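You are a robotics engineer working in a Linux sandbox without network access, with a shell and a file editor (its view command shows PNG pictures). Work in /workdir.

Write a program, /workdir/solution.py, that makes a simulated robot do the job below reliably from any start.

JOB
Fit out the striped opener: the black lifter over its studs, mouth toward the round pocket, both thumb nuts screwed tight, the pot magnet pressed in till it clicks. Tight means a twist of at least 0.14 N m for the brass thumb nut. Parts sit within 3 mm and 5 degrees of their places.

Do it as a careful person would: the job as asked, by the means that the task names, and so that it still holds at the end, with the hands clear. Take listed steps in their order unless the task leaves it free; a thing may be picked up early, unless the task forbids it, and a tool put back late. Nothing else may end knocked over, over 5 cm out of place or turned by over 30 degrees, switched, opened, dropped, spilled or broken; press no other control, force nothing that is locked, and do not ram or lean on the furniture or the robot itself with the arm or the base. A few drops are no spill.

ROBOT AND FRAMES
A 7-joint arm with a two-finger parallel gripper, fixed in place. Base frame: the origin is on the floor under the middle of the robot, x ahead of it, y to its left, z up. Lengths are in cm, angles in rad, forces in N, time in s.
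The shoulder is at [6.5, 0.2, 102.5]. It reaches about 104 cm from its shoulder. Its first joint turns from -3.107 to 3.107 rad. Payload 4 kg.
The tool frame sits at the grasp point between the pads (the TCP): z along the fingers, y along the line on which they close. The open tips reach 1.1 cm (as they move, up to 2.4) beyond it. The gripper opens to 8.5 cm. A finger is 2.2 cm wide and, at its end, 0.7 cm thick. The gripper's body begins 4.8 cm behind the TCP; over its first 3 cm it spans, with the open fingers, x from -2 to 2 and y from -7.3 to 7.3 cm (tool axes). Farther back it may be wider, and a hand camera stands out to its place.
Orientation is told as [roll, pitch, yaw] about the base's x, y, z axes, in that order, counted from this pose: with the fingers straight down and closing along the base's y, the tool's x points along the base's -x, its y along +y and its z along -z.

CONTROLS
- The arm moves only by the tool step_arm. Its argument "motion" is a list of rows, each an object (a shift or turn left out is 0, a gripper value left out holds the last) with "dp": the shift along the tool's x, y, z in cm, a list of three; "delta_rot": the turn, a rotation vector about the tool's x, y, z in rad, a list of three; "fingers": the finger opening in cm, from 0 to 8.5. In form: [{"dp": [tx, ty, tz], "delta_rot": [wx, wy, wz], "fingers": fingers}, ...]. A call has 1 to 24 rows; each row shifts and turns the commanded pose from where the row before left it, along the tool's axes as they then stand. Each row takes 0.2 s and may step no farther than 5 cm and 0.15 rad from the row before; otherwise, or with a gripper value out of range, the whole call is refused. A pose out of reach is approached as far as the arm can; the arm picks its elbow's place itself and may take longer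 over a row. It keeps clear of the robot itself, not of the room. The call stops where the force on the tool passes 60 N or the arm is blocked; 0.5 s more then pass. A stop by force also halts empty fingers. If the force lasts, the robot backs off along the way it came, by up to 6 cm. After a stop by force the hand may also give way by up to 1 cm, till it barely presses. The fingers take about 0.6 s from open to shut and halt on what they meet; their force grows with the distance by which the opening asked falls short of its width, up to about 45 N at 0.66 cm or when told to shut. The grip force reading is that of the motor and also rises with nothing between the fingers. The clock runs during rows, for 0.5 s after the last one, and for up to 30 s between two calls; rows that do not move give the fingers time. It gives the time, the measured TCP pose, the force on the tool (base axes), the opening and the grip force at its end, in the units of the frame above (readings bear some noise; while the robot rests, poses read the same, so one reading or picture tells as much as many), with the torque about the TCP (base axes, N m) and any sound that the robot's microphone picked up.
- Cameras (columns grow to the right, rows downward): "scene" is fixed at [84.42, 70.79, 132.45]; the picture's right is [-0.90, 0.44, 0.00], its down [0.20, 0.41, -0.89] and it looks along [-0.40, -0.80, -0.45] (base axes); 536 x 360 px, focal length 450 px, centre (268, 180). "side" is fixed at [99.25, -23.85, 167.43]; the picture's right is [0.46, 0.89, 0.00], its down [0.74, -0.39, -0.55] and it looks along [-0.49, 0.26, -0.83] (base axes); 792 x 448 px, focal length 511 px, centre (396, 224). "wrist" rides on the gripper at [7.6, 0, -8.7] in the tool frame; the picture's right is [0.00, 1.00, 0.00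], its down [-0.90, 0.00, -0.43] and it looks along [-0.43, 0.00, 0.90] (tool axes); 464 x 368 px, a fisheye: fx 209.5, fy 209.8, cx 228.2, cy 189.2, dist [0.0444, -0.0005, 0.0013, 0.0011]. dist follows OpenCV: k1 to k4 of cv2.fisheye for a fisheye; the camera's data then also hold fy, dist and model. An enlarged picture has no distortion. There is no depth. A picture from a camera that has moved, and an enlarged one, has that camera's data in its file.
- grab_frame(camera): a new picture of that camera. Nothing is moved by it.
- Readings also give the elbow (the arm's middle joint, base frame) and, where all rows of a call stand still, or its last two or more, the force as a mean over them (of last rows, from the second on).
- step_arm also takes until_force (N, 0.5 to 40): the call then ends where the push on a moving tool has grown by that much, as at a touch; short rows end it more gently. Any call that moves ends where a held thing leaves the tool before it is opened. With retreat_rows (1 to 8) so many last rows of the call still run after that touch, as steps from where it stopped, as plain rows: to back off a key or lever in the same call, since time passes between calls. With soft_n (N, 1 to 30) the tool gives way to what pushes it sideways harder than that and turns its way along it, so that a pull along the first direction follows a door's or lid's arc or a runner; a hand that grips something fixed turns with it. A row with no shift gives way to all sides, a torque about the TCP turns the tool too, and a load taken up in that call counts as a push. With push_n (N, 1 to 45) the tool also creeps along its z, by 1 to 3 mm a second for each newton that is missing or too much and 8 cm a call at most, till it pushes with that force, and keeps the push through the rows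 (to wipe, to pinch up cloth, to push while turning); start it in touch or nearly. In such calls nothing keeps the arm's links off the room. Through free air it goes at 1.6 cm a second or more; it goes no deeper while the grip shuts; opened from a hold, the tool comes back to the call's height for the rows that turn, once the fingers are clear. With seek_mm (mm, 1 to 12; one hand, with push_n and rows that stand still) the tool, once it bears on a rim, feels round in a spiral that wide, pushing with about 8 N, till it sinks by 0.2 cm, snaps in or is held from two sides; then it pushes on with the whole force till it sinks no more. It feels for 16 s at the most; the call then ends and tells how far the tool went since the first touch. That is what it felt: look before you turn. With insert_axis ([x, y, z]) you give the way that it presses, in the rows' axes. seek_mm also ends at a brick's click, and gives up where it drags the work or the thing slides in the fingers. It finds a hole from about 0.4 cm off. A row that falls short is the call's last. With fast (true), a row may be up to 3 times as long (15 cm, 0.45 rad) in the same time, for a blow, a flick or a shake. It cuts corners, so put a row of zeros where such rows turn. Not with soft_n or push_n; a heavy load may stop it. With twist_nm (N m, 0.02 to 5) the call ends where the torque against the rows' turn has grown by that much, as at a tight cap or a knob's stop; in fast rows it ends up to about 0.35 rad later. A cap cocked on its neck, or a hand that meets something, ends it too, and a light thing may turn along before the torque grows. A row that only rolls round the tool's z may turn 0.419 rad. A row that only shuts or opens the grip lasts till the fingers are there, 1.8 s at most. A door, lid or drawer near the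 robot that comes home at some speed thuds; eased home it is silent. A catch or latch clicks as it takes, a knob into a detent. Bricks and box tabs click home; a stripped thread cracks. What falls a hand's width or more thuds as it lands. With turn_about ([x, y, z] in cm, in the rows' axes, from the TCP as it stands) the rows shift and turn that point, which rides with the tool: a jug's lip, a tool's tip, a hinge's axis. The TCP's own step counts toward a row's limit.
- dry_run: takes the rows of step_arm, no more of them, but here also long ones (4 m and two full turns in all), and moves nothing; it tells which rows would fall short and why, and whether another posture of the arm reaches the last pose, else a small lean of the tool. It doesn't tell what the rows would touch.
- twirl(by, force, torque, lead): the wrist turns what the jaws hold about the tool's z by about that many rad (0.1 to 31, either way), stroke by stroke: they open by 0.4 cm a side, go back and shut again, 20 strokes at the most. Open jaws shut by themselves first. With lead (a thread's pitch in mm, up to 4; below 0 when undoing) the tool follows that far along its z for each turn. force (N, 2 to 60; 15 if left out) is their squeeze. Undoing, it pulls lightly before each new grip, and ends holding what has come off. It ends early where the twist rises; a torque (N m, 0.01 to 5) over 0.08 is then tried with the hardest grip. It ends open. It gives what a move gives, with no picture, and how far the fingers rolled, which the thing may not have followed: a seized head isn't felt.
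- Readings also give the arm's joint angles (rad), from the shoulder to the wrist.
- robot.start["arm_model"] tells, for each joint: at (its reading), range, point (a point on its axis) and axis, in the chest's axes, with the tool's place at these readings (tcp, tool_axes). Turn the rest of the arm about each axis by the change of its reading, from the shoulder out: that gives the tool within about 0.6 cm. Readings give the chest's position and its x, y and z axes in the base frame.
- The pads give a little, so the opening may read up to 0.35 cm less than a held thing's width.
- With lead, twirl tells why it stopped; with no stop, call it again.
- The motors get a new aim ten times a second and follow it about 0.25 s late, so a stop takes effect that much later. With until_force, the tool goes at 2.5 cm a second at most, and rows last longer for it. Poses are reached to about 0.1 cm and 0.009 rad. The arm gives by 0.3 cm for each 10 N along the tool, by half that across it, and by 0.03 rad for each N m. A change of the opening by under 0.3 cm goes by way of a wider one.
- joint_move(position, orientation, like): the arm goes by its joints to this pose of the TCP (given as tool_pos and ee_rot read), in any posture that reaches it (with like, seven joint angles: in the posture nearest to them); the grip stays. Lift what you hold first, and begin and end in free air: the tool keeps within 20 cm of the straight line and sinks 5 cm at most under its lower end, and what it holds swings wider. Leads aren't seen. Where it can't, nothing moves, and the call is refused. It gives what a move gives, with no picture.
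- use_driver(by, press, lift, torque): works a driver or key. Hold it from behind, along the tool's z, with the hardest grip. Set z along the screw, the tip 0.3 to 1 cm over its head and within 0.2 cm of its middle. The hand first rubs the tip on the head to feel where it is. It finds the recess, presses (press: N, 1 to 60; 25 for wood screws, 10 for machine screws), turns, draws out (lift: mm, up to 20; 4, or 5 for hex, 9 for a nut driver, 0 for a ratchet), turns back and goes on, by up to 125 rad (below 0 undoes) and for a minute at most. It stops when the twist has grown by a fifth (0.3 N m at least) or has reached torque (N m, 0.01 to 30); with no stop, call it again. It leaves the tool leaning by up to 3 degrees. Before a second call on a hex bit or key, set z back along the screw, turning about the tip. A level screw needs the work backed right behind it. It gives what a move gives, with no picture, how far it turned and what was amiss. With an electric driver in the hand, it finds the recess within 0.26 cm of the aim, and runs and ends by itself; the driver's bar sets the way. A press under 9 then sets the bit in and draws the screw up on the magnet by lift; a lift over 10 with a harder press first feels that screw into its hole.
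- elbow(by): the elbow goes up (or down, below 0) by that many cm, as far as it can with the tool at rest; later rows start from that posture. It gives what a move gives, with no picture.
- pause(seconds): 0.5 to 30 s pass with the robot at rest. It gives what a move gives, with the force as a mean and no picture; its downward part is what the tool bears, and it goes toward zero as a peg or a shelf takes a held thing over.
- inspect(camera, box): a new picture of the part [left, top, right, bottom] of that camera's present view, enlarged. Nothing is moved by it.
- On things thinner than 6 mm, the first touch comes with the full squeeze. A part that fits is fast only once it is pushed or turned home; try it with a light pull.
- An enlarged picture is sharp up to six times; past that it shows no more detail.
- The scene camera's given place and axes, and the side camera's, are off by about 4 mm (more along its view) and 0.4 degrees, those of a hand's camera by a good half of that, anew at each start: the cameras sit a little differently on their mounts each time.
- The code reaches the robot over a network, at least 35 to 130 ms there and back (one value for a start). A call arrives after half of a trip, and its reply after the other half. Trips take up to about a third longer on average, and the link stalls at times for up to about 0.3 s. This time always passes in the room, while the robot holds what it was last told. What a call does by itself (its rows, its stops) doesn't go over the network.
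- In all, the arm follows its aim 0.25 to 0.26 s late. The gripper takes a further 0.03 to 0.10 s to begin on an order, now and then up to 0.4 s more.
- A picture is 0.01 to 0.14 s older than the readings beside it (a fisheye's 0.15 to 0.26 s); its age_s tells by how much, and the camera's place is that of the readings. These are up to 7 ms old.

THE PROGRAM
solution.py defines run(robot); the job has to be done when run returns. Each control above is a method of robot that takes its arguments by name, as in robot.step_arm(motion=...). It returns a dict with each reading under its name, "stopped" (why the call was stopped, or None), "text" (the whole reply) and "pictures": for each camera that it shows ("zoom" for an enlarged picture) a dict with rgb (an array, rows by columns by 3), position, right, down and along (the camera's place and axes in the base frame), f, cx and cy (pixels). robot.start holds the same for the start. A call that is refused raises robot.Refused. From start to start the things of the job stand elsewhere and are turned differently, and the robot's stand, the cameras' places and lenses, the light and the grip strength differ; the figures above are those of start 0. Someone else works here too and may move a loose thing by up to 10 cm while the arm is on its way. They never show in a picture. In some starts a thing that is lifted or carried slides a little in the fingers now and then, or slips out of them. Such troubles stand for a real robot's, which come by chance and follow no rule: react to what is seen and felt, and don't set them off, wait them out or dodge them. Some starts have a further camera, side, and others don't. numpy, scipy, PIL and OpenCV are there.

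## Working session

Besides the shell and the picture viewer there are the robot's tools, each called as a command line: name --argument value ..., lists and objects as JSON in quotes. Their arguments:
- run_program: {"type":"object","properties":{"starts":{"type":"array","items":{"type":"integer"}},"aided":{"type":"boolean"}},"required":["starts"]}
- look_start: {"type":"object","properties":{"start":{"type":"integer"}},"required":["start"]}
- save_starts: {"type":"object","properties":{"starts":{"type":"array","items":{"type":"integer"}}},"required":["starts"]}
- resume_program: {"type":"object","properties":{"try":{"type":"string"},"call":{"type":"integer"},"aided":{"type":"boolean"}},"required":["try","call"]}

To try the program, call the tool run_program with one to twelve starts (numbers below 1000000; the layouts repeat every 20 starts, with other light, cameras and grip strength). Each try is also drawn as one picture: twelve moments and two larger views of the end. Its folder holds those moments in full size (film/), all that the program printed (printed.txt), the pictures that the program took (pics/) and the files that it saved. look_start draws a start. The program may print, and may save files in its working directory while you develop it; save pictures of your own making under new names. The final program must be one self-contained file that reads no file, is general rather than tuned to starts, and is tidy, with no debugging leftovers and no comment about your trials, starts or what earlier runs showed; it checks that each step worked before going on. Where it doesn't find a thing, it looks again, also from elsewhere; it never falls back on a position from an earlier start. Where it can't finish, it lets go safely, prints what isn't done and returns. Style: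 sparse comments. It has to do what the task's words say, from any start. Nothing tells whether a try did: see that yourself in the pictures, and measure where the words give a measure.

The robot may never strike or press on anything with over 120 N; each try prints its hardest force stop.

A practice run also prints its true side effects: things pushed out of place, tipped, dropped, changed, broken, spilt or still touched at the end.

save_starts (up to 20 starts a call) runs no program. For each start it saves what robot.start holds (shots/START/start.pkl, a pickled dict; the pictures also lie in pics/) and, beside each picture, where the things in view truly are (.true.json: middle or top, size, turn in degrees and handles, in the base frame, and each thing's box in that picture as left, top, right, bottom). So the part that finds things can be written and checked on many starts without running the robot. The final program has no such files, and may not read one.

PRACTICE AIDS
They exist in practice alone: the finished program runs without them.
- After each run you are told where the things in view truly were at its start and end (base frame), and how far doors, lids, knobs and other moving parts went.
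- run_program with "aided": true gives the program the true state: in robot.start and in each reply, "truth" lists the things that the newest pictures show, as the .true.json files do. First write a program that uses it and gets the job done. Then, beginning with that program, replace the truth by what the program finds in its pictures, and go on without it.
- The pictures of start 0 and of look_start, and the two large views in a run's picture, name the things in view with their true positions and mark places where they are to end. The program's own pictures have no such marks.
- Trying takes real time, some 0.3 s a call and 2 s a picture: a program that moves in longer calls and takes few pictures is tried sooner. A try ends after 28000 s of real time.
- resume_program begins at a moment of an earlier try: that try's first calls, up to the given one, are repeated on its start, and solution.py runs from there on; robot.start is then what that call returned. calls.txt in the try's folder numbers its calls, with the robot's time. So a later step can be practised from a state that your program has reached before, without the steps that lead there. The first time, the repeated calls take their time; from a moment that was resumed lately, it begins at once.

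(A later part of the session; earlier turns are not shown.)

```bash
cd /workdir && cat p2_arm.py && cat p3_job.py
```

```text
def hand(p, yaw, pitch=0.):
    """Tool pose; a positive pitch points the fingers toward the camera's side."""
    return Pose(p, turn(UP * yaw) @ TOOL_DOWN @ turn([0, pitch, 0]))


def azimuth(p):
    return np.arctan2(p[1], p[0])


def swing(pose):
    """Turn of the hand from the yaw at which its camera is on the side away from the robot."""
    return (np.arctan2(-pose.R[0, 1], pose.R[1, 1]) - azimuth(pose.p)) % (2 * PI) - PI


def heading(pose):
    """Yaw of the hand, counted so that the last joint never winds up."""
    return azimuth(pose.p) - PI + swing(pose)


def with_camera_at(p, yaw, pitch):
    return hand(p, yaw, pitch) @ Pose(-CAMERA)


@functools.lru_cache(None)
def hand_points(opening):
    """Points on the fingers, the gripper's body, the wrist and the camera, in the tool frame."""
    def slab(x0, x1, y0, y1, z, nx, ny):
        return grid(Pose([0, 0, 0]), np.linspace(x0, x1, nx), np.linspace(y0, y1, ny), z).reshape(-1, 3)

    slabs = [slab(-half, half, s * opening / 2, s * (opening / 2 + thick), finger_reach(opening) - back, 6, 3)
             for back, half, thick in ((0, 1.1, .7), (.6, 1.1, .7), (1.2, 1.1, .9), (2, 1.1, 1.3), (3, 1.1, 1.7),
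                                       (4, 1.3, 2.2), (5.5, 1.6, 3.5)) for s in (1, -1)]
    slabs += [slab(-2, 2, -7.3, 7.3, -4.8, 3, 9), slab(-3.8, 3.8, -7.3, 7.3, -7.8, 3, 9)]
    slabs += [slab(-4.7, 4.7, -4.7, 4.7, z, 3, 5) for z in (-12, -16, -21, -26, -31)]
    return np.vstack(slabs + [slab(5.5, 10, -2.3, 2.3, z, 4, 4) for z in (-6.8, -11)])


def between(a, b, step, angle_step=.12):
    """Poses on the straight way from a to b."""
    yaw, sweep = heading(a), heading(b) - heading(a)
    lean = turn(-UP * yaw) @ a.R
    bend = rotation_vector(lean.T @ turn(-UP * heading(b)) @ b.R)
    n = int(max(np.linalg.norm(b.p - a.p) / step, (abs(sweep) + np.linalg.norm(bend)) / angle_step)) + 1
    return [Pose(a.p + t * (b.p - a.p), turn(UP * (yaw + t * sweep)) @ lean @ turn(t * bend))
            for t in np.arange(1, n + 1) / n]


class Setback(Exception):
    """The step in hand has to begin again; near is where its part was last."""

    def __init__(self, reason, near=None):
        super().__init__(reason)
        self.near = near


class Arm:
    """Keeps the measured pose (tool) and the commanded one (aim)."""

    def __init__(self, robot):
        self.robot, self.mount = robot, np.zeros(6)
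        self.take(robot.start, True)
        self.lens = robot.start['pictures']['wrist']
        self.lens_tool = self.tool
        self.shoulder = np.add(robot.start['chest position'], robot.start['arm_model']['point'][1])

    def take(self, reply, resync=False):
        self.reply, self.width = reply, reply['width']
        self.tool = Pose(reply['tool_pos'], Rotation.from_euler('xyz', reply['ee_rot']).as_matrix() @ TOOL_DOWN)
        self.cut_short = bool(reply['stopped']) or 'out of reach' in reply['text']
        if resync or self.cut_short:
            self.aim = self.tool
        return reply

    def overreach(self, pose):
        return max(np.linalg.norm(pose.out([0, 0, -WRIST]) - self.shoulder) - 72., 0.)

    def within_reach(self, pose):
        return pose.moved(-1.2 * self.overreach(pose) * unit(pose.p * [1, 1, 0]))

    def strain(self, pose):
        """Above 10 where the arm can't take the pose, small where it is at ease."""
        near = np.linalg.norm(pose.out([0, 0, -WRIST]) - self.shoulder) < 30
        wound = abs(swing(pose)) - 2.4 + max(pose.R[2, 0], 0) * 1.15
        return 20 * near + 20 * min(self.overreach(pose), 2) + 100 * max(wound, 0) + .1 * abs(swing(pose))

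    def rows(self, poses, step):
        rows, last = [], self.aim
        for pose in poses:
            for new in between(last, pose, step):
                rows.append({'dp': last.into(new.p).tolist(), 'delta_rot': rotation_vector(last.R.T @ new.R).tolist()})
                last = new
        return rows

    def move(self, *poses, step=3., fingers=None, still=0, **options):
        """Goes through the poses; tells whether it got to the last."""
        rows = self.rows(poses, step) + [{}] * still
        if fingers is not None:
            rows[0] = dict(rows[0], fingers=float(fingers))
        self.aim = poses[-1] if poses else self.aim
        for first in range(0, len(rows), 24):
            self.take(self.robot.step_arm(motion=rows[first:first + 24], **options))
            if self.cut_short:
                return False
        return True

    def shift(self, vector, **options):
        return self.move(self.aim.moved(vector), **options)

    def travel(self, pose, height, **options):
        """Up to the height, across, and down to the pose."""
        way = [pose]
        if np.hypot(*(pose.p - self.aim.p)[:2]) > 1 or np.linalg.norm(pose.R - self.aim.R) > .1:
            ends = [Pose([*end.p[:2], max(height, end.p[2])], end.R) for end in (self.aim, pose)]
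            way = [end for end, low in zip(ends, (self.aim, pose)) if end.p[2] > low.p[2] + .1] + way
        arrived = self.move(*way, **options)
        self.aim = Pose(self.tool.p, self.aim.R)
        return arrived

    def settle(self, pose, tolerance=.04):
        """Trims the aim till the measured pose is the one wanted."""
        self.move(pose, step=1., still=1)
        for _ in range(6):
            error, twist = pose.p - self.tool.p, rotation_vector(pose.R @ self.tool.R.T)
            if self.cut_short or np.linalg.norm(error * [1, 1, .4]) < tolerance and np.linalg.norm(twist) < .008:
                break
            self.move(Pose(self.aim.p + .6 * error, turn(.6 * twist) @ self.aim.R))
        if np.linalg.norm(pose.p - self.tool.p) > .35 or np.linalg.norm(pose.R - self.tool.R) > .07:
            raise Setback('the hand does not get to its place', pose.p)

    def grip(self, opening):
        self.take(self.robot.step_arm(motion=[{'fingers': float(opening)}]))

    def twist(self):
        """Torque on the resting tool about the upright."""
        return np.mean([self.take(self.robot.pause(seconds=.5))['torque'][2] for _ in range(4)])

    def unwind(self):
        """Rolls the hand till the last joint is in the middle of its range."""
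        roll = self.reply['joint angles'][6]
        n = int(abs(roll) / .2) + 1
        self.take(self.robot.step_arm(motion=[{'delta_rot': [0, 0, roll / n]}] * n + [{}]), True)

    def unfold(self, pose):
        """Goes by the joints into the posture with the elbow up."""
        angles = Rotation.from_matrix(pose.R @ TOOL_DOWN).as_euler('xyz')
        self.take(self.robot.joint_move(position=pose.p.tolist(), orientation=angles.tolist(),
                                        like=[azimuth(pose.p), .5, 0, 1.3, 0, 1.1, 0]), True)

    def look(self, target=None, radius=None):
        """The hand camera's whole picture, or an enlarged one of what lies within radius of target."""
        if target is None:
            return View(self.robot.grab_frame(camera='wrist')['pictures']['wrist'], self.tool, self.width, self.mount)
        lens = View(self.lens, self.lens_tool, self.width, self.mount)
        point = self.lens_tool.out(self.tool.into(target))
        size = np.array(lens.rgb.shape[1::-1])
        half = np.clip(self.lens['f'] * np.arctan(radius / np.linalg.norm(point - lens.camera.p)), 39, 150)
        centre = np.clip(lens.project(point), half, size - half)
        frame = [int(round(v)) for v in (*(centre - half), *(centre + half))]
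        return View(self.robot.inspect(camera='wrist', box=frame)['pictures']['zoom'], self.tool, self.width, self.mount)


class Job:
    LEANS = (-PI / 6, PI / 3)

    def __init__(self, robot):
        self.robot, self.arm = robot, Arm(robot)
        self.opener = self.wood = self.held = self.in_hand = None
        self.fitted, self.loose, self.failed_grasps = [], [], []

    @property
    def clear_height(self):
        return self.opener.p[2] + 6.2

    def bench(self, loose=True):
        return Bench(self.opener, self.fitted + (self.loose if loose else []))

    def view_from(self, pose, target=None, radius=None):
        self.arm.travel(self.arm.within_reach(pose), self.clear_height, step=4., fingers=8.5, still=2)
        return self.arm.look(target, radius)

    # Finding things

    def find_opener(self):
        """Finds the opener, and calibrates the hand camera on it from several sides."""
        arm, spread = self.arm, [1, 1, 2, FIXED, FIXED, .1]
        for x, y in ((52, 7), (52, 22), (52, -15), (42, 5), (62, 5)):
            arm.unfold(with_camera_at([x, y, 122], -PI, .25))
            arm.move(arm.aim, fingers=8.5, still=2)
            view = arm.look()
            score, guess = spot_opener(view)
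            self.opener, match = fit([view], opener_edges, guess, spread, (.6, .6, .4, .3))
            if score > .6 and match.mean() > .15:
                top = self.opener.p
                views = [self.view_from(with_camera_at(top + offset, yaw * PI, pitch), top, 15) for offset, yaw, pitch in
                         (((4, 0, 26), -1, .1), ((0, 0, 22), -1, .45), ((0, 12, 24), -.5, -.2),
                          ((0, -3, 24), -.5, .3), ((-6, 0, 22), -1, .2), ((0, -10, 24), -1.5, -.1))]
                self.opener, match = fit(views, opener_edges, self.opener, spread, (.6, .5, .4, .3, .2, .1, .1),
                                         calibrate=True)
                if match.mean() > .5:
                    self.wood = warmth(views, self.opener.out(POCKET))
                    return
                arm.shift(UP * 8)
            self.opener, arm.mount[:] = None, 0
        raise Setback('the opener was not found')

    def may_be(self, part, pose, views):
        """Rules out what has the wrong colour, and what is fitted already."""
        warmer = warmth(views, pose.p) - self.wood
        return ((warmer > .2 if part is NUT else warmer < -.08)
                and not any(kind is part and gap(pose, other) < 1.5 for kind, other in self.fitted))

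    def overlook(self, part, x, y, height, reach):
        """Looks down from a place in the opener's frame, notes the loose things there and returns hits for the part."""
        eye = self.opener.out([x, y, BENCH + height])
        view = self.view_from(with_camera_at(eye, azimuth(eye) / 2 - PI, .07), eye - UP * height, .65 * height)
        area, bench = (x - reach, x + reach, y - reach, y + reach), self.bench(False)
        self.loose = [(kind, pose) for kind, pose in self.loose
                      if abs(self.opener.into(pose.p)[:2] - [x, y]).max() > reach - 3]
        wanted = []
        for kind, count, clearly in ((LIFTER, 1, .5), (NUT, 2, .7), (MAGNET, 1, .75)):
            if sum(other is kind for other, _ in self.fitted) < count:
                hits = [(score - .1 * (pose.tilt > .1) - .3 * min(bench.misfit(kind, pose), .6), pose)
                        for score, pose in spot(view, bench, kind, area, kind is part)[:300]]
                hits = [hit for hit in distinct(hits, kind.radius) if self.may_be(kind, hit[1], [view])]
                self.loose += [(kind, pose) for score, pose in hits[:count] if score > clearly]
                wanted = hits if kind is part else wanted
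        return wanted

    def measure(self, part, guess):
        """The part's pose from close pictures, or None if it isn't there. Begins above it."""
        bench, size = self.bench(False), part.radius + 2.5
        views = [self.arm.look(guess.p, size)]
        x, y, _ = self.opener.into(guess.p)
        hits = [pose for _, pose in spot(views[0], bench, part, (x - 1.6, x + 1.6, y - 1.6, y + 1.6), True)]
        if not hits:
            return None
        middle = hits[0].p
        if part.round:
            flat = [Pose([*middle[:2], bench.height(middle, margin) + part.rest_height(R)], R)
                    for R in part.attitudes(True)[:2] for margin in (0, .9)]
            tipped = hits[:30]
            if bench.height(middle, -.5) < bench.height(middle, 1.5) - .5:
                tipped += [pose.moved(UP * z) for pose in tipped for z in (-.7, .7)]
        else:
            flat = [pose @ Pose.level([0, 0, 0], yaw) for pose in hits[:6] for yaw in (0, PI)]
            tipped = [pose @ Pose([0, 0, .4], turn(lean)) for pose in flat[:4]
                      for lean in ([.2, 0, 0], [-.2, 0, 0], [0, .35, 0], [0, -.35, 0])]
        for side in (0., 1.3, -1.3):
            above = hand([*middle[:2], self.clear_height], azimuth(middle) - PI + side)
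            views.append(self.view_from(above @ Pose([3, 0, 0]), middle, size))
            if side == 0:
                pose, score = best_fit(views, bench, part, flat)
                if score > .7 and pose.tilt < .1:
                    break
        else:
            pose, score = best_fit(views, bench, part, flat + tipped)
        if score < .42 or not self.may_be(part, pose, views):
            return None
        if pose.tilt < (.08 if part.round else .03):
            level = Pose.level(pose.p, pose.yaw)
            pose = fit(views, part.edges, level, [.2, .2, .2, FIXED, FIXED, .05], (.12, .08))[0]
        return pose

    def search_around(self, part, point, rejected, tries):
        for _ in range(tries):
            x, y, _ = self.opener.into(point)
            hits = [pose for score, pose in self.overlook(part, x, y, 26, 12)
                    if score > .33 and all(gap(pose, other) > 1.5 for other in rejected)]
            if not hits:
                return None
            if gap(hits[0], Pose(point)) > 3:
                self.overlook(part, *self.opener.into(hits[0].p)[:2], 26, 12)
            pose = self.measure(part, hits[0])
            if pose is not None:
                self.loose = [(p, other) for p, other in self.loose if gap(pose, other) > (2 if part.round else 3)]
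                return pose
            rejected.append(hits[0])

    def locate(self, part, near):
        """Looks where the part was last, then over the whole bench, then again from other places."""
        for places in (((24, 2), (-3, 2), (-30, 2)), ((12, 8), (-15, 8), (-40, 8)), ((28, -2), (9, -2), (-10, -2), (-29, -2))):
            rejected = []
            pose = None if near is None else self.search_around(part, near, rejected, 3)
            if pose is not None:
                return pose
            hits = distinct([hit for x, y in places for hit in self.overlook(part, x, y, 32, 19)], part.radius)
            for _, guess in [hit for hit in hits if all(gap(hit[1], other) > 1.5 for other in rejected)][:4]:
                pose = self.search_around(part, guess.p, rejected, 2)
                if pose is not None:
                    return pose
        raise Setback('it was not found')

    # Gripping and carrying

    def grasps(self, part, pose, pitches):
        """(cost, tool pose, opening) for grips at these pitches, across the part's axis or along it."""
        bench, axis, bottom = self.bench(), pose.R[:, 2], pose.p[2] - part.rest_height(pose.R)
        if part.round:
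            ring = np.c_[disc(0, 0, 1, 36), np.zeros(36)]
< truncated lines 302-340 >
...een.moved(-arm.tool.R[:, 1] * arm.tool.into(seen.p)[1])
        view = arm.look(seen.p, part.radius + 2)
        self.held = part
        self.in_hand = arm.tool.inverse() @ fit([view], part.edges, centred, [.3, .3, .01, .003, .003, .03], (.3, .15, .08))[0]

    def check_hold(self):
        if self.arm.width < .9 or 'left the tool' in self.arm.reply['text']:
            self.held = None
            raise Setback('it slipped out', self.arm.tool.p)

    def carry(self, tool):
        """Takes the held part to the tool pose, just clear of what lies on the way."""
        arm, bench, least = self.arm, self.bench(), self.opener.p[2] + BENCH + 1.8
        load = np.vstack([self.in_hand.out(self.held.body), hand_points(round(arm.width, 1))])
        way, needed = [arm.aim] + between(arm.aim, tool, 1.5), []
        for pose in way:
            points = pose.out(load)
            needed.append(pose.p[2] + .7 + (np.maximum(bench.height(points, 1.2), least) - points[:, 2]).max())
        needed = [arm.aim.p[2]] + needed + [tool.p[2]]
        way = [Pose([*pose.p[:2], min(max(needed[:i + 4]), max(needed[max(i - 1, 0):]))], pose.R)
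               for i, pose in enumerate(way)]
        arm.move(*way, tool, step=2., still=2)
        arm.aim = Pose(arm.tool.p, arm.aim.R)
        self.check_hold()
        if np.linalg.norm(arm.tool.p - tool.p) > 1.5:
            raise Setback('the hand does not get to its place', arm.tool.p)

    def look_at_held(self):
        """Measures where the part now is between the fingers."""
        part, tool = self.held, self.arm.tool
        known = tool @ self.in_hand
        views = [self.arm.look(known.p, part.radius + 2)]
        pose, match = fit(views, part.edges, known, [.2, .2, .01, .003, .003, .02], (.15, .08), tool.R)
        starts = [tool @ Pose(self.in_hand.p + [x, 0, z], turn([0, pitch, 0]) @ self.in_hand.R)
                  for x, z, pitch in itertools.product((0, -.5, .5), (0, .5), (0, -.3, .3))]
        slid, other = max((fit(views, part.edges, start, [.5, .1, .5, .02, .3, .02], (.4, .25, .15, .08), tool.R)
                           for start in starts), key=lambda result: evidence(result[1]))
        if other.mean() > match.mean() + .08:
            pose, match = slid, other
        self.in_hand = tool.inverse() @ pose
        return match.mean()

    def set_down(self, R):
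        """Lays the held part on a free spot of the bench, with the hand at the rotation R but for its yaw."""
        arm, part, bench, options = self.arm, self.held, self.bench(), []
        open_hand, here = hand_points(arm.width + 1.3), self.opener.into(arm.tool.out(self.in_hand.p))[:2]
        spots = [here] + [(x, y) for x in (-33, -29, -25, -22, 22, 25) for y in (-7, -3, 1, 5, 8)]
        for (x, y), yaw in itertools.product(spots, np.arange(24) * PI / 12):
            tool = Pose([0, 0, 0], turn(UP * yaw) @ R)
            lowest = min((tool @ self.in_hand).out(part.corners)[:, 2].min(), tool.out(open_hand)[:, 2].min() - .15)
            place = self.opener.out([x, y, BENCH])
            tool = tool.moved(place - tool.out(self.in_hand.p) * [1, 1, 0] - lowest * UP)
            pose = tool @ self.in_hand
            cost = bench.crowding(tool.out(open_hand)) + arm.strain(tool) + .02 * np.hypot(*(here - [x, y]))
            cost += sum(weight for margin, weight in ((.5, 20), (2.5, 3), (4, 1))
                        if bench.height(pose.out(part.corners), margin).max() > place[2] + .2)
            cost += 3 * abs(pose.R[:, 2] @ unit(place * [1, 1, 0])) + 5 * (not (-8 < y < 10 and -36 < x < 27))
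            options.append((cost, tool))
        tool = min(options, key=lambda option: option[0])[1]
        self.carry(tool.moved(UP * .6))
        arm.move(tool.moved(-.3 * UP), step=.15, until_force=2.5)
        near, self.held = arm.tool.out(self.in_hand.p), None
        arm.grip(arm.width + 1.3)
        arm.shift(UP * 4, step=1.)
        return near

    def turn_over(self, part, pose):
        """Brings a tipped part a quarter turn nearer to upright, or to a spot where that can be done."""
        options = []
        for cost, tool, width, opening in self.grasps(part, pose, (0, *self.LEANS)):
            pitch, axis = np.arcsin(tool.R[2, 0]), tool.R.T @ pose.R[:, 2]
            for end in (0, *self.LEANS):
                R = hand([0, 0, 0], 0, end).R
                tilt = np.arccos(np.clip(R[2] @ axis, -1, 1))
                if end * pitch < -.1 or abs(end) + abs(pitch) < .3:
                    options.append((cost + 7 * tilt + 4 * abs(np.sin(2 * tilt)), R, tool, width, opening))
        _, R, *grasp = min(options, key=lambda option: option[0])
        self.pick(part, pose, *grasp)
        return self.set_down(R)

    def take_upright(self, part, pose, seat):
        """Grips the part so that it can be seated; tells whether there is such a grip."""
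        options = []
        for cost, tool, width, opening in self.grasps(part, pose, (0, .25, -.25) + ((.6, .9, -.5) if pose.tilt > .3 else ())):
            askew = np.arccos(np.clip(-tool.R[:, 2] @ pose.R[:, 2], -1, 1))
            if askew < .4 and width == part.width:
                cost += 6 * askew + (0 if part.round else self.arm.strain(seat @ pose.inverse() @ tool))
                options.append((cost, tool, width, opening))
        if options:
            self.pick(part, pose, *min(options, key=lambda option: option[0])[1:])
        return bool(options)

    # Fitting

    def holding_at(self, pose):
        """Tool pose that puts the held part at pose; a round part may be turned any way about its axis."""
        tool = pose @ self.in_hand.inverse()
        if self.held.round:
            tool = Pose.level(pose.p, azimuth(pose.p) - PI - heading(tool)) @ Pose(tool.p - pose.p, tool.R)
        return tool

    def insert(self, seat, depth):
        """Lowers the held part by depth onto its studs or into its pocket, to the pose seat in the opener's frame."""
        arm, part = self.arm, self.held
        for attempt in range(5):
            tool = self.holding_at(self.opener @ seat)
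            back = -unit(tool.R[:, 0] * [1, 1, 0]) * 2
            self.carry(Pose([*(tool.p + back)[:2], self.clear_height], tool.R))
            site = arm.look(self.opener.out(seat.p), part.radius + 3)
            self.opener = fit([site], site_edges, self.opener, [.1, .1, FIXED, FIXED, FIXED, .002], (.2, .12, .08))[0]
            if self.look_at_held() < .35 or self.in_hand.R[2, 2] > -.9:
                raise Setback('it is askew in the fingers')
            tool = self.holding_at(self.opener @ seat)
            self.carry(tool.moved(UP * (depth + .9)))
            self.look_at_held()
            tool = self.holding_at(self.opener @ seat)
            arm.settle(tool.moved(UP * (depth + .3)))
            self.check_hold()
            arm.shift(-UP * (depth + .55), step=.15, until_force=6)
            self.check_hold()
            if arm.tool.p[2] > tool.p[2] + depth / 2 and attempt:
                arm.take(self.robot.step_arm(motion=[{}] * 4, push_n=9, seek_mm=3), True)
                self.check_hold()
            if arm.tool.p[2] < tool.p[2] + min(depth / 2, .3):
                self.held = None
                arm.aim = arm.tool
                arm.grip(arm.width + 1.2)
                return
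            arm.shift(UP * (depth + .5), step=.4)
        raise Setback('it does not go in')

    def bring(self, part, seat, depth, near):
        """Takes the part from wherever it lies to the seat."""
        for _ in range(6):
            pose = self.locate(part, near)
            off = (self.opener @ seat).inverse() @ pose
            if np.hypot(*off.p[:2]) < .3 and off.p[2] < depth / 2 and off.tilt < .2 and (part.round or abs(off.yaw) < .1):
                return
            if self.take_upright(part, pose, self.opener @ seat):
                return self.insert(seat, depth)
            near = self.turn_over(part, pose)
            self.straighten()
        raise Setback('it would not stand upright', near)

    def inspect_seated(self, part, seat):
        """The part's pose relative to the seat, from two sides."""
        goal = self.opener @ seat
        views = [self.view_from(hand(goal.p * [1, 1, 0] + UP * (self.clear_height + 1), azimuth(goal.p) - PI + side),
                                goal.p, part.radius + 3) for side in (.8, -.8)]
        self.opener = fit(views, opener_edges, self.opener, [.1, .1, FIXED, FIXED, FIXED, .003], (.2, .12, .08))[0]
        goal = self.opener @ seat
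        pose, match = max((fit(views, part.edges, goal.moved(UP * z), [.5] * 3 + [.3] * 3, (.5, .3, .2, .12, .12, .08))
                           for z in (0, .4, .8)), key=lambda result: evidence(result[1]))
        if match.mean() < .35:
            raise Setback('it is not on its place', goal.p)
        return goal.inverse() @ pose

    def fit_lifter(self, near):
        seat = Pose(STUDS.mean(0) + 1.1 * UP)
        self.bring(LIFTER, seat, STUD_HEIGHT, near)
        off = self.inspect_seated(LIFTER, seat)
        if abs(off.p).max() > .3 or np.linalg.norm(rotation_vector(off.R)) > .07:
            raise Setback('it does not lie flat over the studs', self.opener.out(seat.p))
        self.fitted.append((LIFTER, self.opener @ seat))

    def fit_nut(self, near, stud):
        arm, seat, travel = self.arm, Pose(stud + UP * (PLATE + .85)), .62
        self.bring(NUT, seat.moved(UP * travel), .45, near)
        for _ in range(3):
            off = self.inspect_seated(NUT, seat)
            if np.hypot(*off.p[:2]) > .3 or off.tilt > .25 or off.p[2] > travel + .3:
                raise Setback('it is not on its stud', self.opener.out(seat.p))
            lowest = self.opener.out(seat.p + UP * (NUT.tip_height - .85 + finger_reach(NUT.width)))
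            self.run_down(lowest, np.clip(off.p[2], 0, travel))
            tight = self.tighten(lowest)
            arm.shift(UP * 3, step=1.)
            if tight and self.inspect_seated(NUT, seat).p[2] < .17:
                self.fitted.append((NUT, self.opener @ seat))
                return
        raise Setback('it does not come tight', self.opener.out(seat.p))

    def run_down(self, lowest, height):
        """Twirls the nut down from this height till it meets the lifter; lowest is the TCP's place then."""
        arm, yaw = self.arm, azimuth(lowest) - PI
        arm.travel(hand(lowest + UP * (height + 2.2), yaw), self.clear_height, fingers=3.3)
        arm.settle(hand(lowest + UP * (height + 2.2), yaw), .08)
        if not arm.move(hand(lowest + UP * height, yaw), step=.6, until_force=6):
            raise Setback('something is in the way of the fingers', lowest)
        for turns in range(0, 10, 2):
            arm.settle(hand(lowest + UP * max(height - PITCH * turns, .1), yaw), .06)
            arm.take(self.robot.twirl(by=4 * PI, force=15, torque=.08, lead=10 * PITCH), True)
            seated = arm.cut_short
            arm.unwind()
            if seated:
                break

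    def tighten(self, lowest):
        """Tells whether the nut twice resisted a twist above TIGHT. Less is asked where the fingers slide round it."""
        arm, resisted = self.arm, 0
        for stroke, margin in enumerate((.1, .1, .1, .07, .07, .07, .07, .04, .04, .04, .04, .025, .025, .025)):
            arm.settle(hand(lowest, azimuth(lowest) - PI + .4 + .17 * (stroke % 3)), .06)
            slack = arm.twist()
            arm.grip(0)
            if abs(arm.width - NUT.width) < .3:
                missing = TIGHT + margin - (arm.twist() - slack)
                arm.take(self.robot.step_arm(motion=[{'delta_rot': [0, 0, .04]}] * 24, twist_nm=max(missing, .05)), True)
                resisted += 'torque grew' in arm.reply['text']
            arm.grip(3.3)
            if resisted == 2:
                return True
        return False

    def fit_magnet(self, near):
        arm, seat = self.arm, Pose(POCKET + UP * (.6 - POCKET_DEPTH))
        self.bring(MAGNET, seat.moved(UP * .35), .45, near)
        arm.shift(UP * 2, step=1.)
        for force in (15, 30):
            home = self.opener.out(seat.p + UP * (.6 + finger_reach(0)))
            press = hand(home, azimuth(home) - PI)
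            arm.travel(press.moved(UP * 2), self.clear_height)
            arm.grip(0)
            arm.settle(press.moved(UP * 1.2), .08)
            arm.move(press.moved(-UP * 1.2), step=.15, until_force=force)
            clicked = 'snap' in arm.reply['text'] or 'click' in arm.reply['text']
            arm.shift(UP * 3, step=1.)
            off = self.inspect_seated(MAGNET, seat)
            if np.hypot(*off.p[:2]) > .4:
                break
            if off.p[2] < .15 and (clicked or force > 15):
                self.fitted.append((MAGNET, self.opener @ seat))
                return
        raise Setback('it does not click home', self.opener.out(seat.p))

    def straighten(self):
        """Takes the hand up, and the arm back into its usual posture."""
        arm = self.arm
        place = [*arm.tool.p[:2], max(arm.tool.p[2], self.clear_height + 6)]
        arm.move(Pose(place, arm.aim.R), step=1.5)
        if abs(arm.reply['joint angles'][6]) > 2.5:
            arm.unwind()
        usual = arm.within_reach(hand(place, azimuth(place) - PI))
        arm.move(usual, fingers=8.5)
        with contextlib.suppress(self.robot.Refused):
            arm.unfold(usual)

    def withdraw(self, near=None):
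        """Puts down what is held and takes the open hand clear. Returns where the part was last."""
        if self.held is not None:
            axis = self.in_hand.R[:, 2]
            try:
                near = self.set_down(hand([0, 0, 0], 0, np.clip(np.arctan2(axis[0], -axis[2]), *self.LEANS)).R)
            except (Setback, self.robot.Refused):
                near, self.held = self.arm.tool.p, None
        if self.opener is not None:
            if .3 < self.arm.width < 7 and self.arm.reply['finger_force'] > 3:
                self.arm.grip(self.arm.width + 1.2)
            self.straighten()
        return near


def run(robot):
    job = Job(robot)
    steps = [('find the opener', lambda near: job.find_opener()),
             ('put the lifter over the studs', job.fit_lifter),
             ('screw the first thumb nut tight', lambda near: job.fit_nut(near, STUDS[0])),
             ('screw the second thumb nut tight', lambda near: job.fit_nut(near, STUDS[1])),
             ('press the magnet in', job.fit_magnet)]
    near, setbacks = None, 0
    while steps and setbacks < 15:
        name, step = steps[0]
        try:
            step(near)
            steps, near, setbacks, job.failed_grasps = steps[1:], None, 0, []
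        except (Setback, robot.Refused) as setback:
            print(f'Could not yet {name}: {setback}.')
            near = job.withdraw(getattr(setback, 'near', None))
            setbacks += 1 if near is not None else 5
    job.withdraw()
    print('Not done: ' + '; '.join(name for name, _ in steps) + '.' if steps else 'The opener is fitted out.')
```

```bash
cd /workdir && sed -n 168,215p p3_job.py; cat dev.py; cat dev_drop.py; cat t19.py; cat ld.py; cat summ.py; ls runs; nproc
```

```text
        tool, above = (seen @ pose.inverse() @ at for at in (tool, above))
        arm.settle(above, .08)
        if not arm.move(tool.moved(.15 * UP), step=.6, until_force=5) and arm.tool.p[2] > tool.p[2] + .45:
            self.failed_grasps.append(tool)
            raise Setback('something is in the way of the fingers', pose.p)
        arm.settle(tool, .08)
        arm.grip(0)
        if not width - .45 < arm.width < width + .3:
            self.failed_grasps.append(tool)
            arm.grip(opening)
            raise Setback('the grip missed', pose.p)
        centred = seen.moved(-arm.tool.R[:, 1] * arm.tool.into(seen.p)[1])
        view = arm.look(seen.p, part.radius + 2)
        self.held = part
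        self.in_hand = arm.tool.inverse() @ fit([view], part.edges, centred, [.3, .3, .01, .003, .003, .03], (.3, .15, .08))[0]

    def check_hold(self):
        if self.arm.width < .9 or 'left the tool' in self.arm.reply['text']:
            self.held = None
            raise Setback('it slipped out', self.arm.tool.p)

    def carry(self, tool):
        """Takes the held part to the tool pose, just clear of what lies on the way."""
        arm, bench, least = self.arm, self.bench(), self.opener.p[2] + BENCH + 1.8
        load = np.vstack([self.in_hand.out(self.held.body), hand_points(round(arm.width, 1))])
        way, needed = [arm.aim] + between(arm.aim, tool, 1.5), []
        for pose in way:
            points = pose.out(load)
            needed.append(pose.p[2] + .7 + (np.maximum(bench.height(points, 1.2), least) - points[:, 2]).max())
        needed = [arm.aim.p[2]] + needed + [tool.p[2]]
        way = [Pose([*pose.p[:2], min(max(needed[:i + 4]), max(needed[max(i - 1, 0):]))], pose.R)
               for i, pose in enumerate(way)]
        arm.move(*way, tool, step=2., still=2)
        arm.aim = Pose(arm.tool.p, arm.aim.R)
        self.check_hold()
        if np.linalg.norm(arm.tool.p - tool.p) > 1.5:
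            raise Setback('the hand does not get to its place', arm.tool.p)

    def look_at_held(self):
        """Measures where the part now is between the fingers."""
        part, tool = self.held, self.arm.tool
        known = tool @ self.in_hand
        views = [self.arm.look(known.p, part.radius + 2)]
        pose, match = fit(views, part.edges, known, [.2, .2, .01, .003, .003, .02], (.15, .08), tool.R)
        starts = [tool @ Pose(self.in_hand.p + [x, 0, z], turn([0, pitch, 0]) @ self.in_hand.R)
                  for x, z, pitch in itertools.product((0, -.5, .5), (0, .5), (0, -.3, .3))]
        slid, other = max((fit(views, part.edges, start, [.5, .1, .5, .02, .3, .02], (.4, .25, .15, .08), tool.R)
                           for start in starts), key=lambda result: evidence(result[1]))

# ---------------- development harness ----------------
import pickle, time, traceback
np.set_printoptions(precision=3,suppress=True,linewidth=220)
NUT.name,MAGNET.name,LIFTER.name='thumb nut','pot magnet','lifter'
_L=open('log.txt','w'); _PICS=[]; _S={'t':0,'depth':0,'job':None,'truth':None}
def _f(v):
    if isinstance(v,Pose): return '<%s y%.1f t%.1f>'%(np.round(v.p,2).tolist(),np.degrees(v.yaw),np.degrees(v.tilt))
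    if isinstance(v,Part): return v.name
    if isinstance(v,(float,np.floating)): return '%.3f'%v
    if isinstance(v,np.ndarray): return np.round(v,2).tolist().__repr__() if v.size<10 else 'm%.2f/%d'%(v.mean(),v.size)
    if isinstance(v,(list,tuple)): return '['+', '.join(_f(x) for x in v[:4])+(' ..%d'%len(v) if len(v)>4 else '')+']'
    if isinstance(v,View): return 'V%d'%getattr(v,'n',-1)
    if isinstance(v,(Job,Arm,Bench)): return ''
    return getattr(v,'__name__',None) or repr(v)
def log(*a):
    _L.write('%6.1f %s%s\n'%(_S['t'],'  '*_S['depth'],' '.join(x if isinstance(x,str) else _f(x) for x in a))); _L.flush()
def _wrap(owner,name,quiet=False,after=None):
    f=getattr(owner,name) if not isinstance(owner,dict) else owner[name]
    def g(*a,**k):
        if not quiet: log('>',name,*a)
        _S['depth']+=1; q=_S.get('quiet'); _S['quiet']=q or name in('best_fit','look_at_held')
        try: r=f(*a,**k)
        finally: _S['depth']-=1; _S['quiet']=q
        if not(name=='fit' and q) and (r is not None or not quiet): log('<',name,*( [a[0],a[1]] if name=='fit' else []),r,*(after(*a) if after else []))
        return r
    if isinstance(owner,dict): owner[name]=g
    else: setattr(owner,name,g)
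for _n in ('find_opener','measure','locate','pick','set_down','turn_over','insert','inspect_seated','run_down','tighten','fit_lifter','fit_nut','fit_magnet'): _wrap(Job,_n)
_wrap(Job,'overlook',True); _wrap(Job,'look_at_held',True,lambda j:[j.in_hand.p,'pitch',float(np.degrees(np.arctan2(j.in_hand.R[0,2],-j.in_hand.R[2,2])))])
_wrap(globals(),'fit',True); _wrap(globals(),'best_fit',True)
_take=Arm.take
def _tk(self,r,resync=False):
    _take(self,r,resync); _S['t']=r['t']
    extra=[l for l in r['text'].split('\n') if l.split(':')[0] not in ('t','tool_pos','ee_rot','ft_force','torque','width','finger_force','joint angles','elbow','chest position','chest axes',"joints allow a turn about the tool's z of",'mean force')]
    log('.',r['tool_pos'].__repr__(),r['ee_rot'].__repr__(),'F',repr(r['ft_force']),'T',repr(r['torque']),'w',r['width'],'j',np.array(r['joint angles'])[[2,3,5,6]],' | '.join(extra)[:260])
    return r
Arm.take=_tk
_look=Arm.look
def _lk(self,*a):
    v=_look(self,*a); v.n=len(_PICS); d=dict(v.data); d['jpg']=cv2.imencode('.jpg',np.asarray(d.pop('rgb'))[:,:,::-1],[1,96])[1]
    j=_S['job']; d.update(tool_pos=v.tool.p,tool_rot=v.tool.R,width=v.opening,mount=self.mount.copy(),t=_S['t'],opener=None if j.opener is None else (j.opener.p,j.opener.R),truth=_S['truth']); _PICS.append(d)
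    log('pic',v,*([(t['name'][-6:]+repr(t['centre'])+' y%d t%d'%(t['yaw'],t['tilt'])) for t in _S['truth'] if t['name'] in('black lifter','brass thumb nut','pot magnet')] if _S['truth'] else []))
    return v
Arm.look=_lk
_init=Job.__init__
def _in(self,robot): _S['job']=self; _init(self,robot)
Job.__init__=_in
class _R:
    def __init__(s,r): s._r=r
    def __getattr__(s,n):
        f=getattr(s._r,n)
        if n not in('inspect','grab_frame'): return f
        def g(**k):
            r=f(**k); _S['truth']=r.get('truth'); return r
        return g
_run=run
def run(robot):
    try: _run(_R(robot))
    except Exception: log(traceback.format_exc()); print(traceback.format_exc()[-600:])
    pickle.dump(_PICS,open('pics.pkl','wb'))

# ---------------- forced drops (development only) ----------------
_DROPS={'lifter':2,'thumb nut':4,'pot magnet':2}
_carry=Job.carry
def _dc(self,tool):
    import inspect
    if inspect.stack()[1].function=='insert' and _DROPS[self.held.name]>0 and tool.p[2]>=self.clear_height-.01:
        rng=_S.setdefault('rng',np.random.default_rng(int(abs(self.opener.p[0]*1000+self.opener.p[1]*77))))
        arm=self.arm; _DROPS[self.held.name]-=1
        mv=arm.move
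        def cut(*poses,**kw):
            arm.move=mv; rows=arm.rows(poses,2.); k=min(max(int(len(rows)*rng.uniform(.15,1.1)),2),len(rows))
            rows=rows[:k]+[{}]*2; j=max(k-rng.integers(0,4),1); rows[j]=dict(rows[j],fingers=float(arm.width+1.))
            log('FORCED DROP',self.held,k)
            for f in range(0,len(rows),24): arm.take(self.robot.step_arm(motion=rows[f:f+24]),True)
            arm.shift(UP*3); arm.grip(0)
        arm.move=cut
    return _carry(self,tool)
Job.carry=_dc
def _fn(self,near,stud):
    seat=Pose(stud+UP*(PLATE+.85+.62)); self.bring(NUT,seat,.45,near); off=self.inspect_seated(NUT,seat)
    if np.hypot(*off.p[:2])>.3 or off.tilt>.25 or off.p[2]>.3: raise Setback('it is not on its stud',self.opener.out(seat.p))
    self.fitted.append((NUT,self.opener@seat)); _DROPS['thumb nut']=2
Job.fit_nut=_fn; _wrap(Job,'fit_nut'); _DROPS['thumb nut']=2
from ld import *
import glob,time
P=load('016_start23')
op=opener(P[92]); b=M.Bench(op)
def both(ids,c,part=M.NUT):
    vs=[V(P[i]) for i in ids]; out=[]
    for R in part.attitudes(True)[:2]:
        pose,m=M.fit(vs,part.edges,M.Pose(c,R),[.5]*3+[.3]*3,(.5,.3,.2,.12,.2,.12,.08)); out.append('%s m%.2f e%.0f mis%.2f'%(ff(pose),m.mean(),M.evidence(m),b.misfit(part,pose)))
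    print(ids,*out)
both((92,93),[62.68,36.63,83.96])
for d in sorted(glob.glob('runs/016_*')):
    P=load(d[5:]); L=open(d+'/log.txt').read()
    import re
    m=re.search(r'fit \[V(\d+), V(\d+)\] nut_edges \[<\[([^\]]*)\]',L); i=int(m.group(1)); b=M.Bench(opener(P[i]))
    both((i,i+1),[float(x) for x in m.group(3).split(',')])
    s,g=M.spot_opener(V(P[0])); p,m=M.fit([V(P[0])],M.opener_edges,g,[1,1,2,1e-4,1e-4,.1],(.6,.6,.4,.3)); print('   ',d[5:],'%.2f'%s,ff(p),'%.2f'%m.mean())
P=load('016_start23'); b=M.Bench(opener(P[86])); vs=[V(P[i]) for i in (85,86,87,88)]
x,y,_=b.opener.into([68.5,29.9,84]); hits=[p for _,p in M.spot(vs[0],b,M.NUT,(x-1.6,x+1.6,y-1.6,y+1.6),True)][:30]
hits+=[p.moved(M.UP*z) for p in hits for z in (-.7,.7)]; t=time.time(); p,s=M.best_fit(vs,b,M.NUT,hits); print(ff(p),s,b.misfit(M.NUT,p),time.time()-t)
import pickle,cv2,numpy as np
import main as M
from show import sheet
def load(run):
    P=pickle.load(open(f'runs/{run}/pics.pkl','rb'))
    return P
def V(p):
    d=dict(p); d['rgb']=cv2.imdecode(p['jpg'],1)[:,:,::-1]
    return M.View(d,M.Pose(p['tool_pos'],p['tool_rot']),p['width'],p['mount'].copy())
def opener(p): return M.Pose(*p['opener'])
def overlay(v,model,pose,size=300,r=None):
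    e=model(pose.into(v.camera.p)); uv=v.project(pose.out(e[:,:3])); c=v.project(pose.p)
    r=r or int(abs(uv-c).max()*1.3); s=size/(2*r)
    A=np.float32([[s,0,size/2-s*c[0]],[0,s,size/2-s*c[1]]])
    im=cv2.warpAffine(np.ascontiguousarray(v.data['rgb']),A,(size,size),flags=cv2.INTER_CUBIC)
    for u in (uv-c)*s+size/2: cv2.circle(im,(int(round(u[0])),int(round(u[1]))),1,(0,255,255),-1)
    return im
def ff(p): return '<%s y%.0f t%.0f>'%(np.round(p.p,2).tolist(),np.degrees(p.yaw),np.degrees(p.tilt))
import sys,glob,re
for d in sorted(glob.glob(f'runs/{sys.argv[1]}_start*'),key=lambda s:int(s.split('start')[1])):
    L=open(d+'/log.txt').read().split('\n'); out=[]; n=0; tq=None
    for l in L:
        if '> insert' in l: n=0
        if 'site_edges' in l: n+=1
        if '< insert' in l: out.append('ins%d'%n)
        if '> tighten' in l: tq=''
        if tq is not None and re.search(r'w 2\.\d+',l) and 'torque grew' in l: tq+='*'
        if tq is not None and re.search(r'w 0\.00',l): tq+='0'
        if '> tighten' in l: t0=float(l.split()[0])
        if '< tighten' in l: out.append('T:%s%s/%ds'%(tq[:6],l.split()[-1][0],float(l.split()[0])-t0)); tq=None
        if '> turn_over' in l: out.append('flip')
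        if 'FORCED' in l: out.append('DROP')
        if 'Traceback' in l: out.append('CRASH')
    F=max(sum(float(x)**2 for x in m.group(1).split(','))**.5 for l in L for m in [re.search(r' F \[([^\]]*)\]',l)] if m)
    print(d[5:],L[-2].split()[0],'F%.0f'%F,'reach',sum('out of reach' in l for l in L),' '.join(out))
002_start0
003_start0
004_start0
005_start0
006_start0
007_start0
008_start0
009_start0
010_start0
010_start1
010_start11
010_start3
010_start7
010_start9
011_start1
012_start13
012_start17
012_start3
012_start4
013_start0
013_start1
013_start9
014_start1
015_start0
016_start22
016_start23
016_start24
016_start25
016_start26
016_start27
016_start28
016_start30
016_start31
016_start32
2
```

```bash
cd /workdir && sed -n 120,168p p3_job.py
```

```text
    def locate(self, part, near):
        """Looks where the part was last, then over the whole bench, then again from other places."""
        for places in (((24, 2), (-3, 2), (-30, 2)), ((12, 8), (-15, 8), (-40, 8)), ((28, -2), (9, -2), (-10, -2), (-29, -2))):
            rejected = []
            pose = None if near is None else self.search_around(part, near, rejected, 3)
            if pose is not None:
                return pose
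            hits = distinct([hit for x, y in places for hit in self.overlook(part, x, y, 32, 19)], part.radius)
            for _, guess in [hit for hit in hits if all(gap(hit[1], other) > 1.5 for other in rejected)][:4]:
                pose = self.search_around(part, guess.p, rejected, 2)
                if pose is not None:
                    return pose
        raise Setback('it was not found')

    # Gripping and carrying

    def grasps(self, part, pose, pitches):
        """(cost, tool pose, opening) for grips at these pitches, across the part's axis or along it."""
        bench, axis, bottom = self.bench(), pose.R[:, 2], pose.p[2] - part.rest_height(pose.R)
        if part.round:
            ring = np.c_[disc(0, 0, 1, 36), np.zeros(36)]
            lines = [(unit(y - axis * (y @ axis)), part.width) for y in ring if abs(y @ axis) < .25]
            lines += [(s * axis, np.ptp(part.corners[:, 2])) for s in (1, -1) if abs(axis[2]) < .25]
        else:
            lines = [(s * pose.R[:, 1], part.width) for s in (1, -1)]
        for (y, width), pitch in itertools.product(lines, pitches):
            x = unit(np.cross(UP, y))
            R = np.array([x, y, np.cross(x, y)]).T @ turn([0, pitch, 0])
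            leaning = abs(pitch) > .4
            sideways = [-.9 if pitch > 0 else -.25] if leaning else [0, .3, -.3, .55, -.55]
            lowest = max(bottom + (.22 if leaning else part.tip_height), self.opener.p[2] + BENCH + .22)
            for aside, higher, play in itertools.product(sideways, (0, .25, .5), (1.3, .6)):
                tips = R[2] @ [-aside, 0, 0] - 1.1 * abs(R[2, 0]) - width / 2 * abs(R[2, 1])
                depth = (lowest + higher - pose.p[2] - tips) / R[2, 2]
                tool = Pose(pose.p + R @ [-aside, 0, depth - finger_reach(width)], R)
                points = np.vstack([hand_points(width + play), hand_points(width)[:72]])
                cost = bench.crowding(tool.out(points)) + self.arm.strain(tool) + self.arm.strain(tool.moved(3 * UP))
                cost += 2 * abs(aside - sideways[0]) + 6 * higher + .8 * (play < 1)
                cost += sum(2 for other in self.failed_grasps if np.linalg.norm(other.R - R) < .4)
                yield cost, tool, width, width + play

    def pick(self, part, pose, tool, width, opening):
        arm = self.arm
        above = tool.moved(UP * (2 * part.rest_height(pose.R) + .6))
        arm.travel(above, self.clear_height, fingers=opening, still=2)
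        seen, match = fit([arm.look(pose.p, part.radius + 2)], part.edges, pose, [.3, .3, .03, .01, .01, .03], (.3, .15, .08))
        if match.mean() < (.45 if pose.tilt < .3 else .33):
            raise Setback('it has moved', pose.p)
        tool, above = (seen @ pose.inverse() @ at for at in (tool, above))
```

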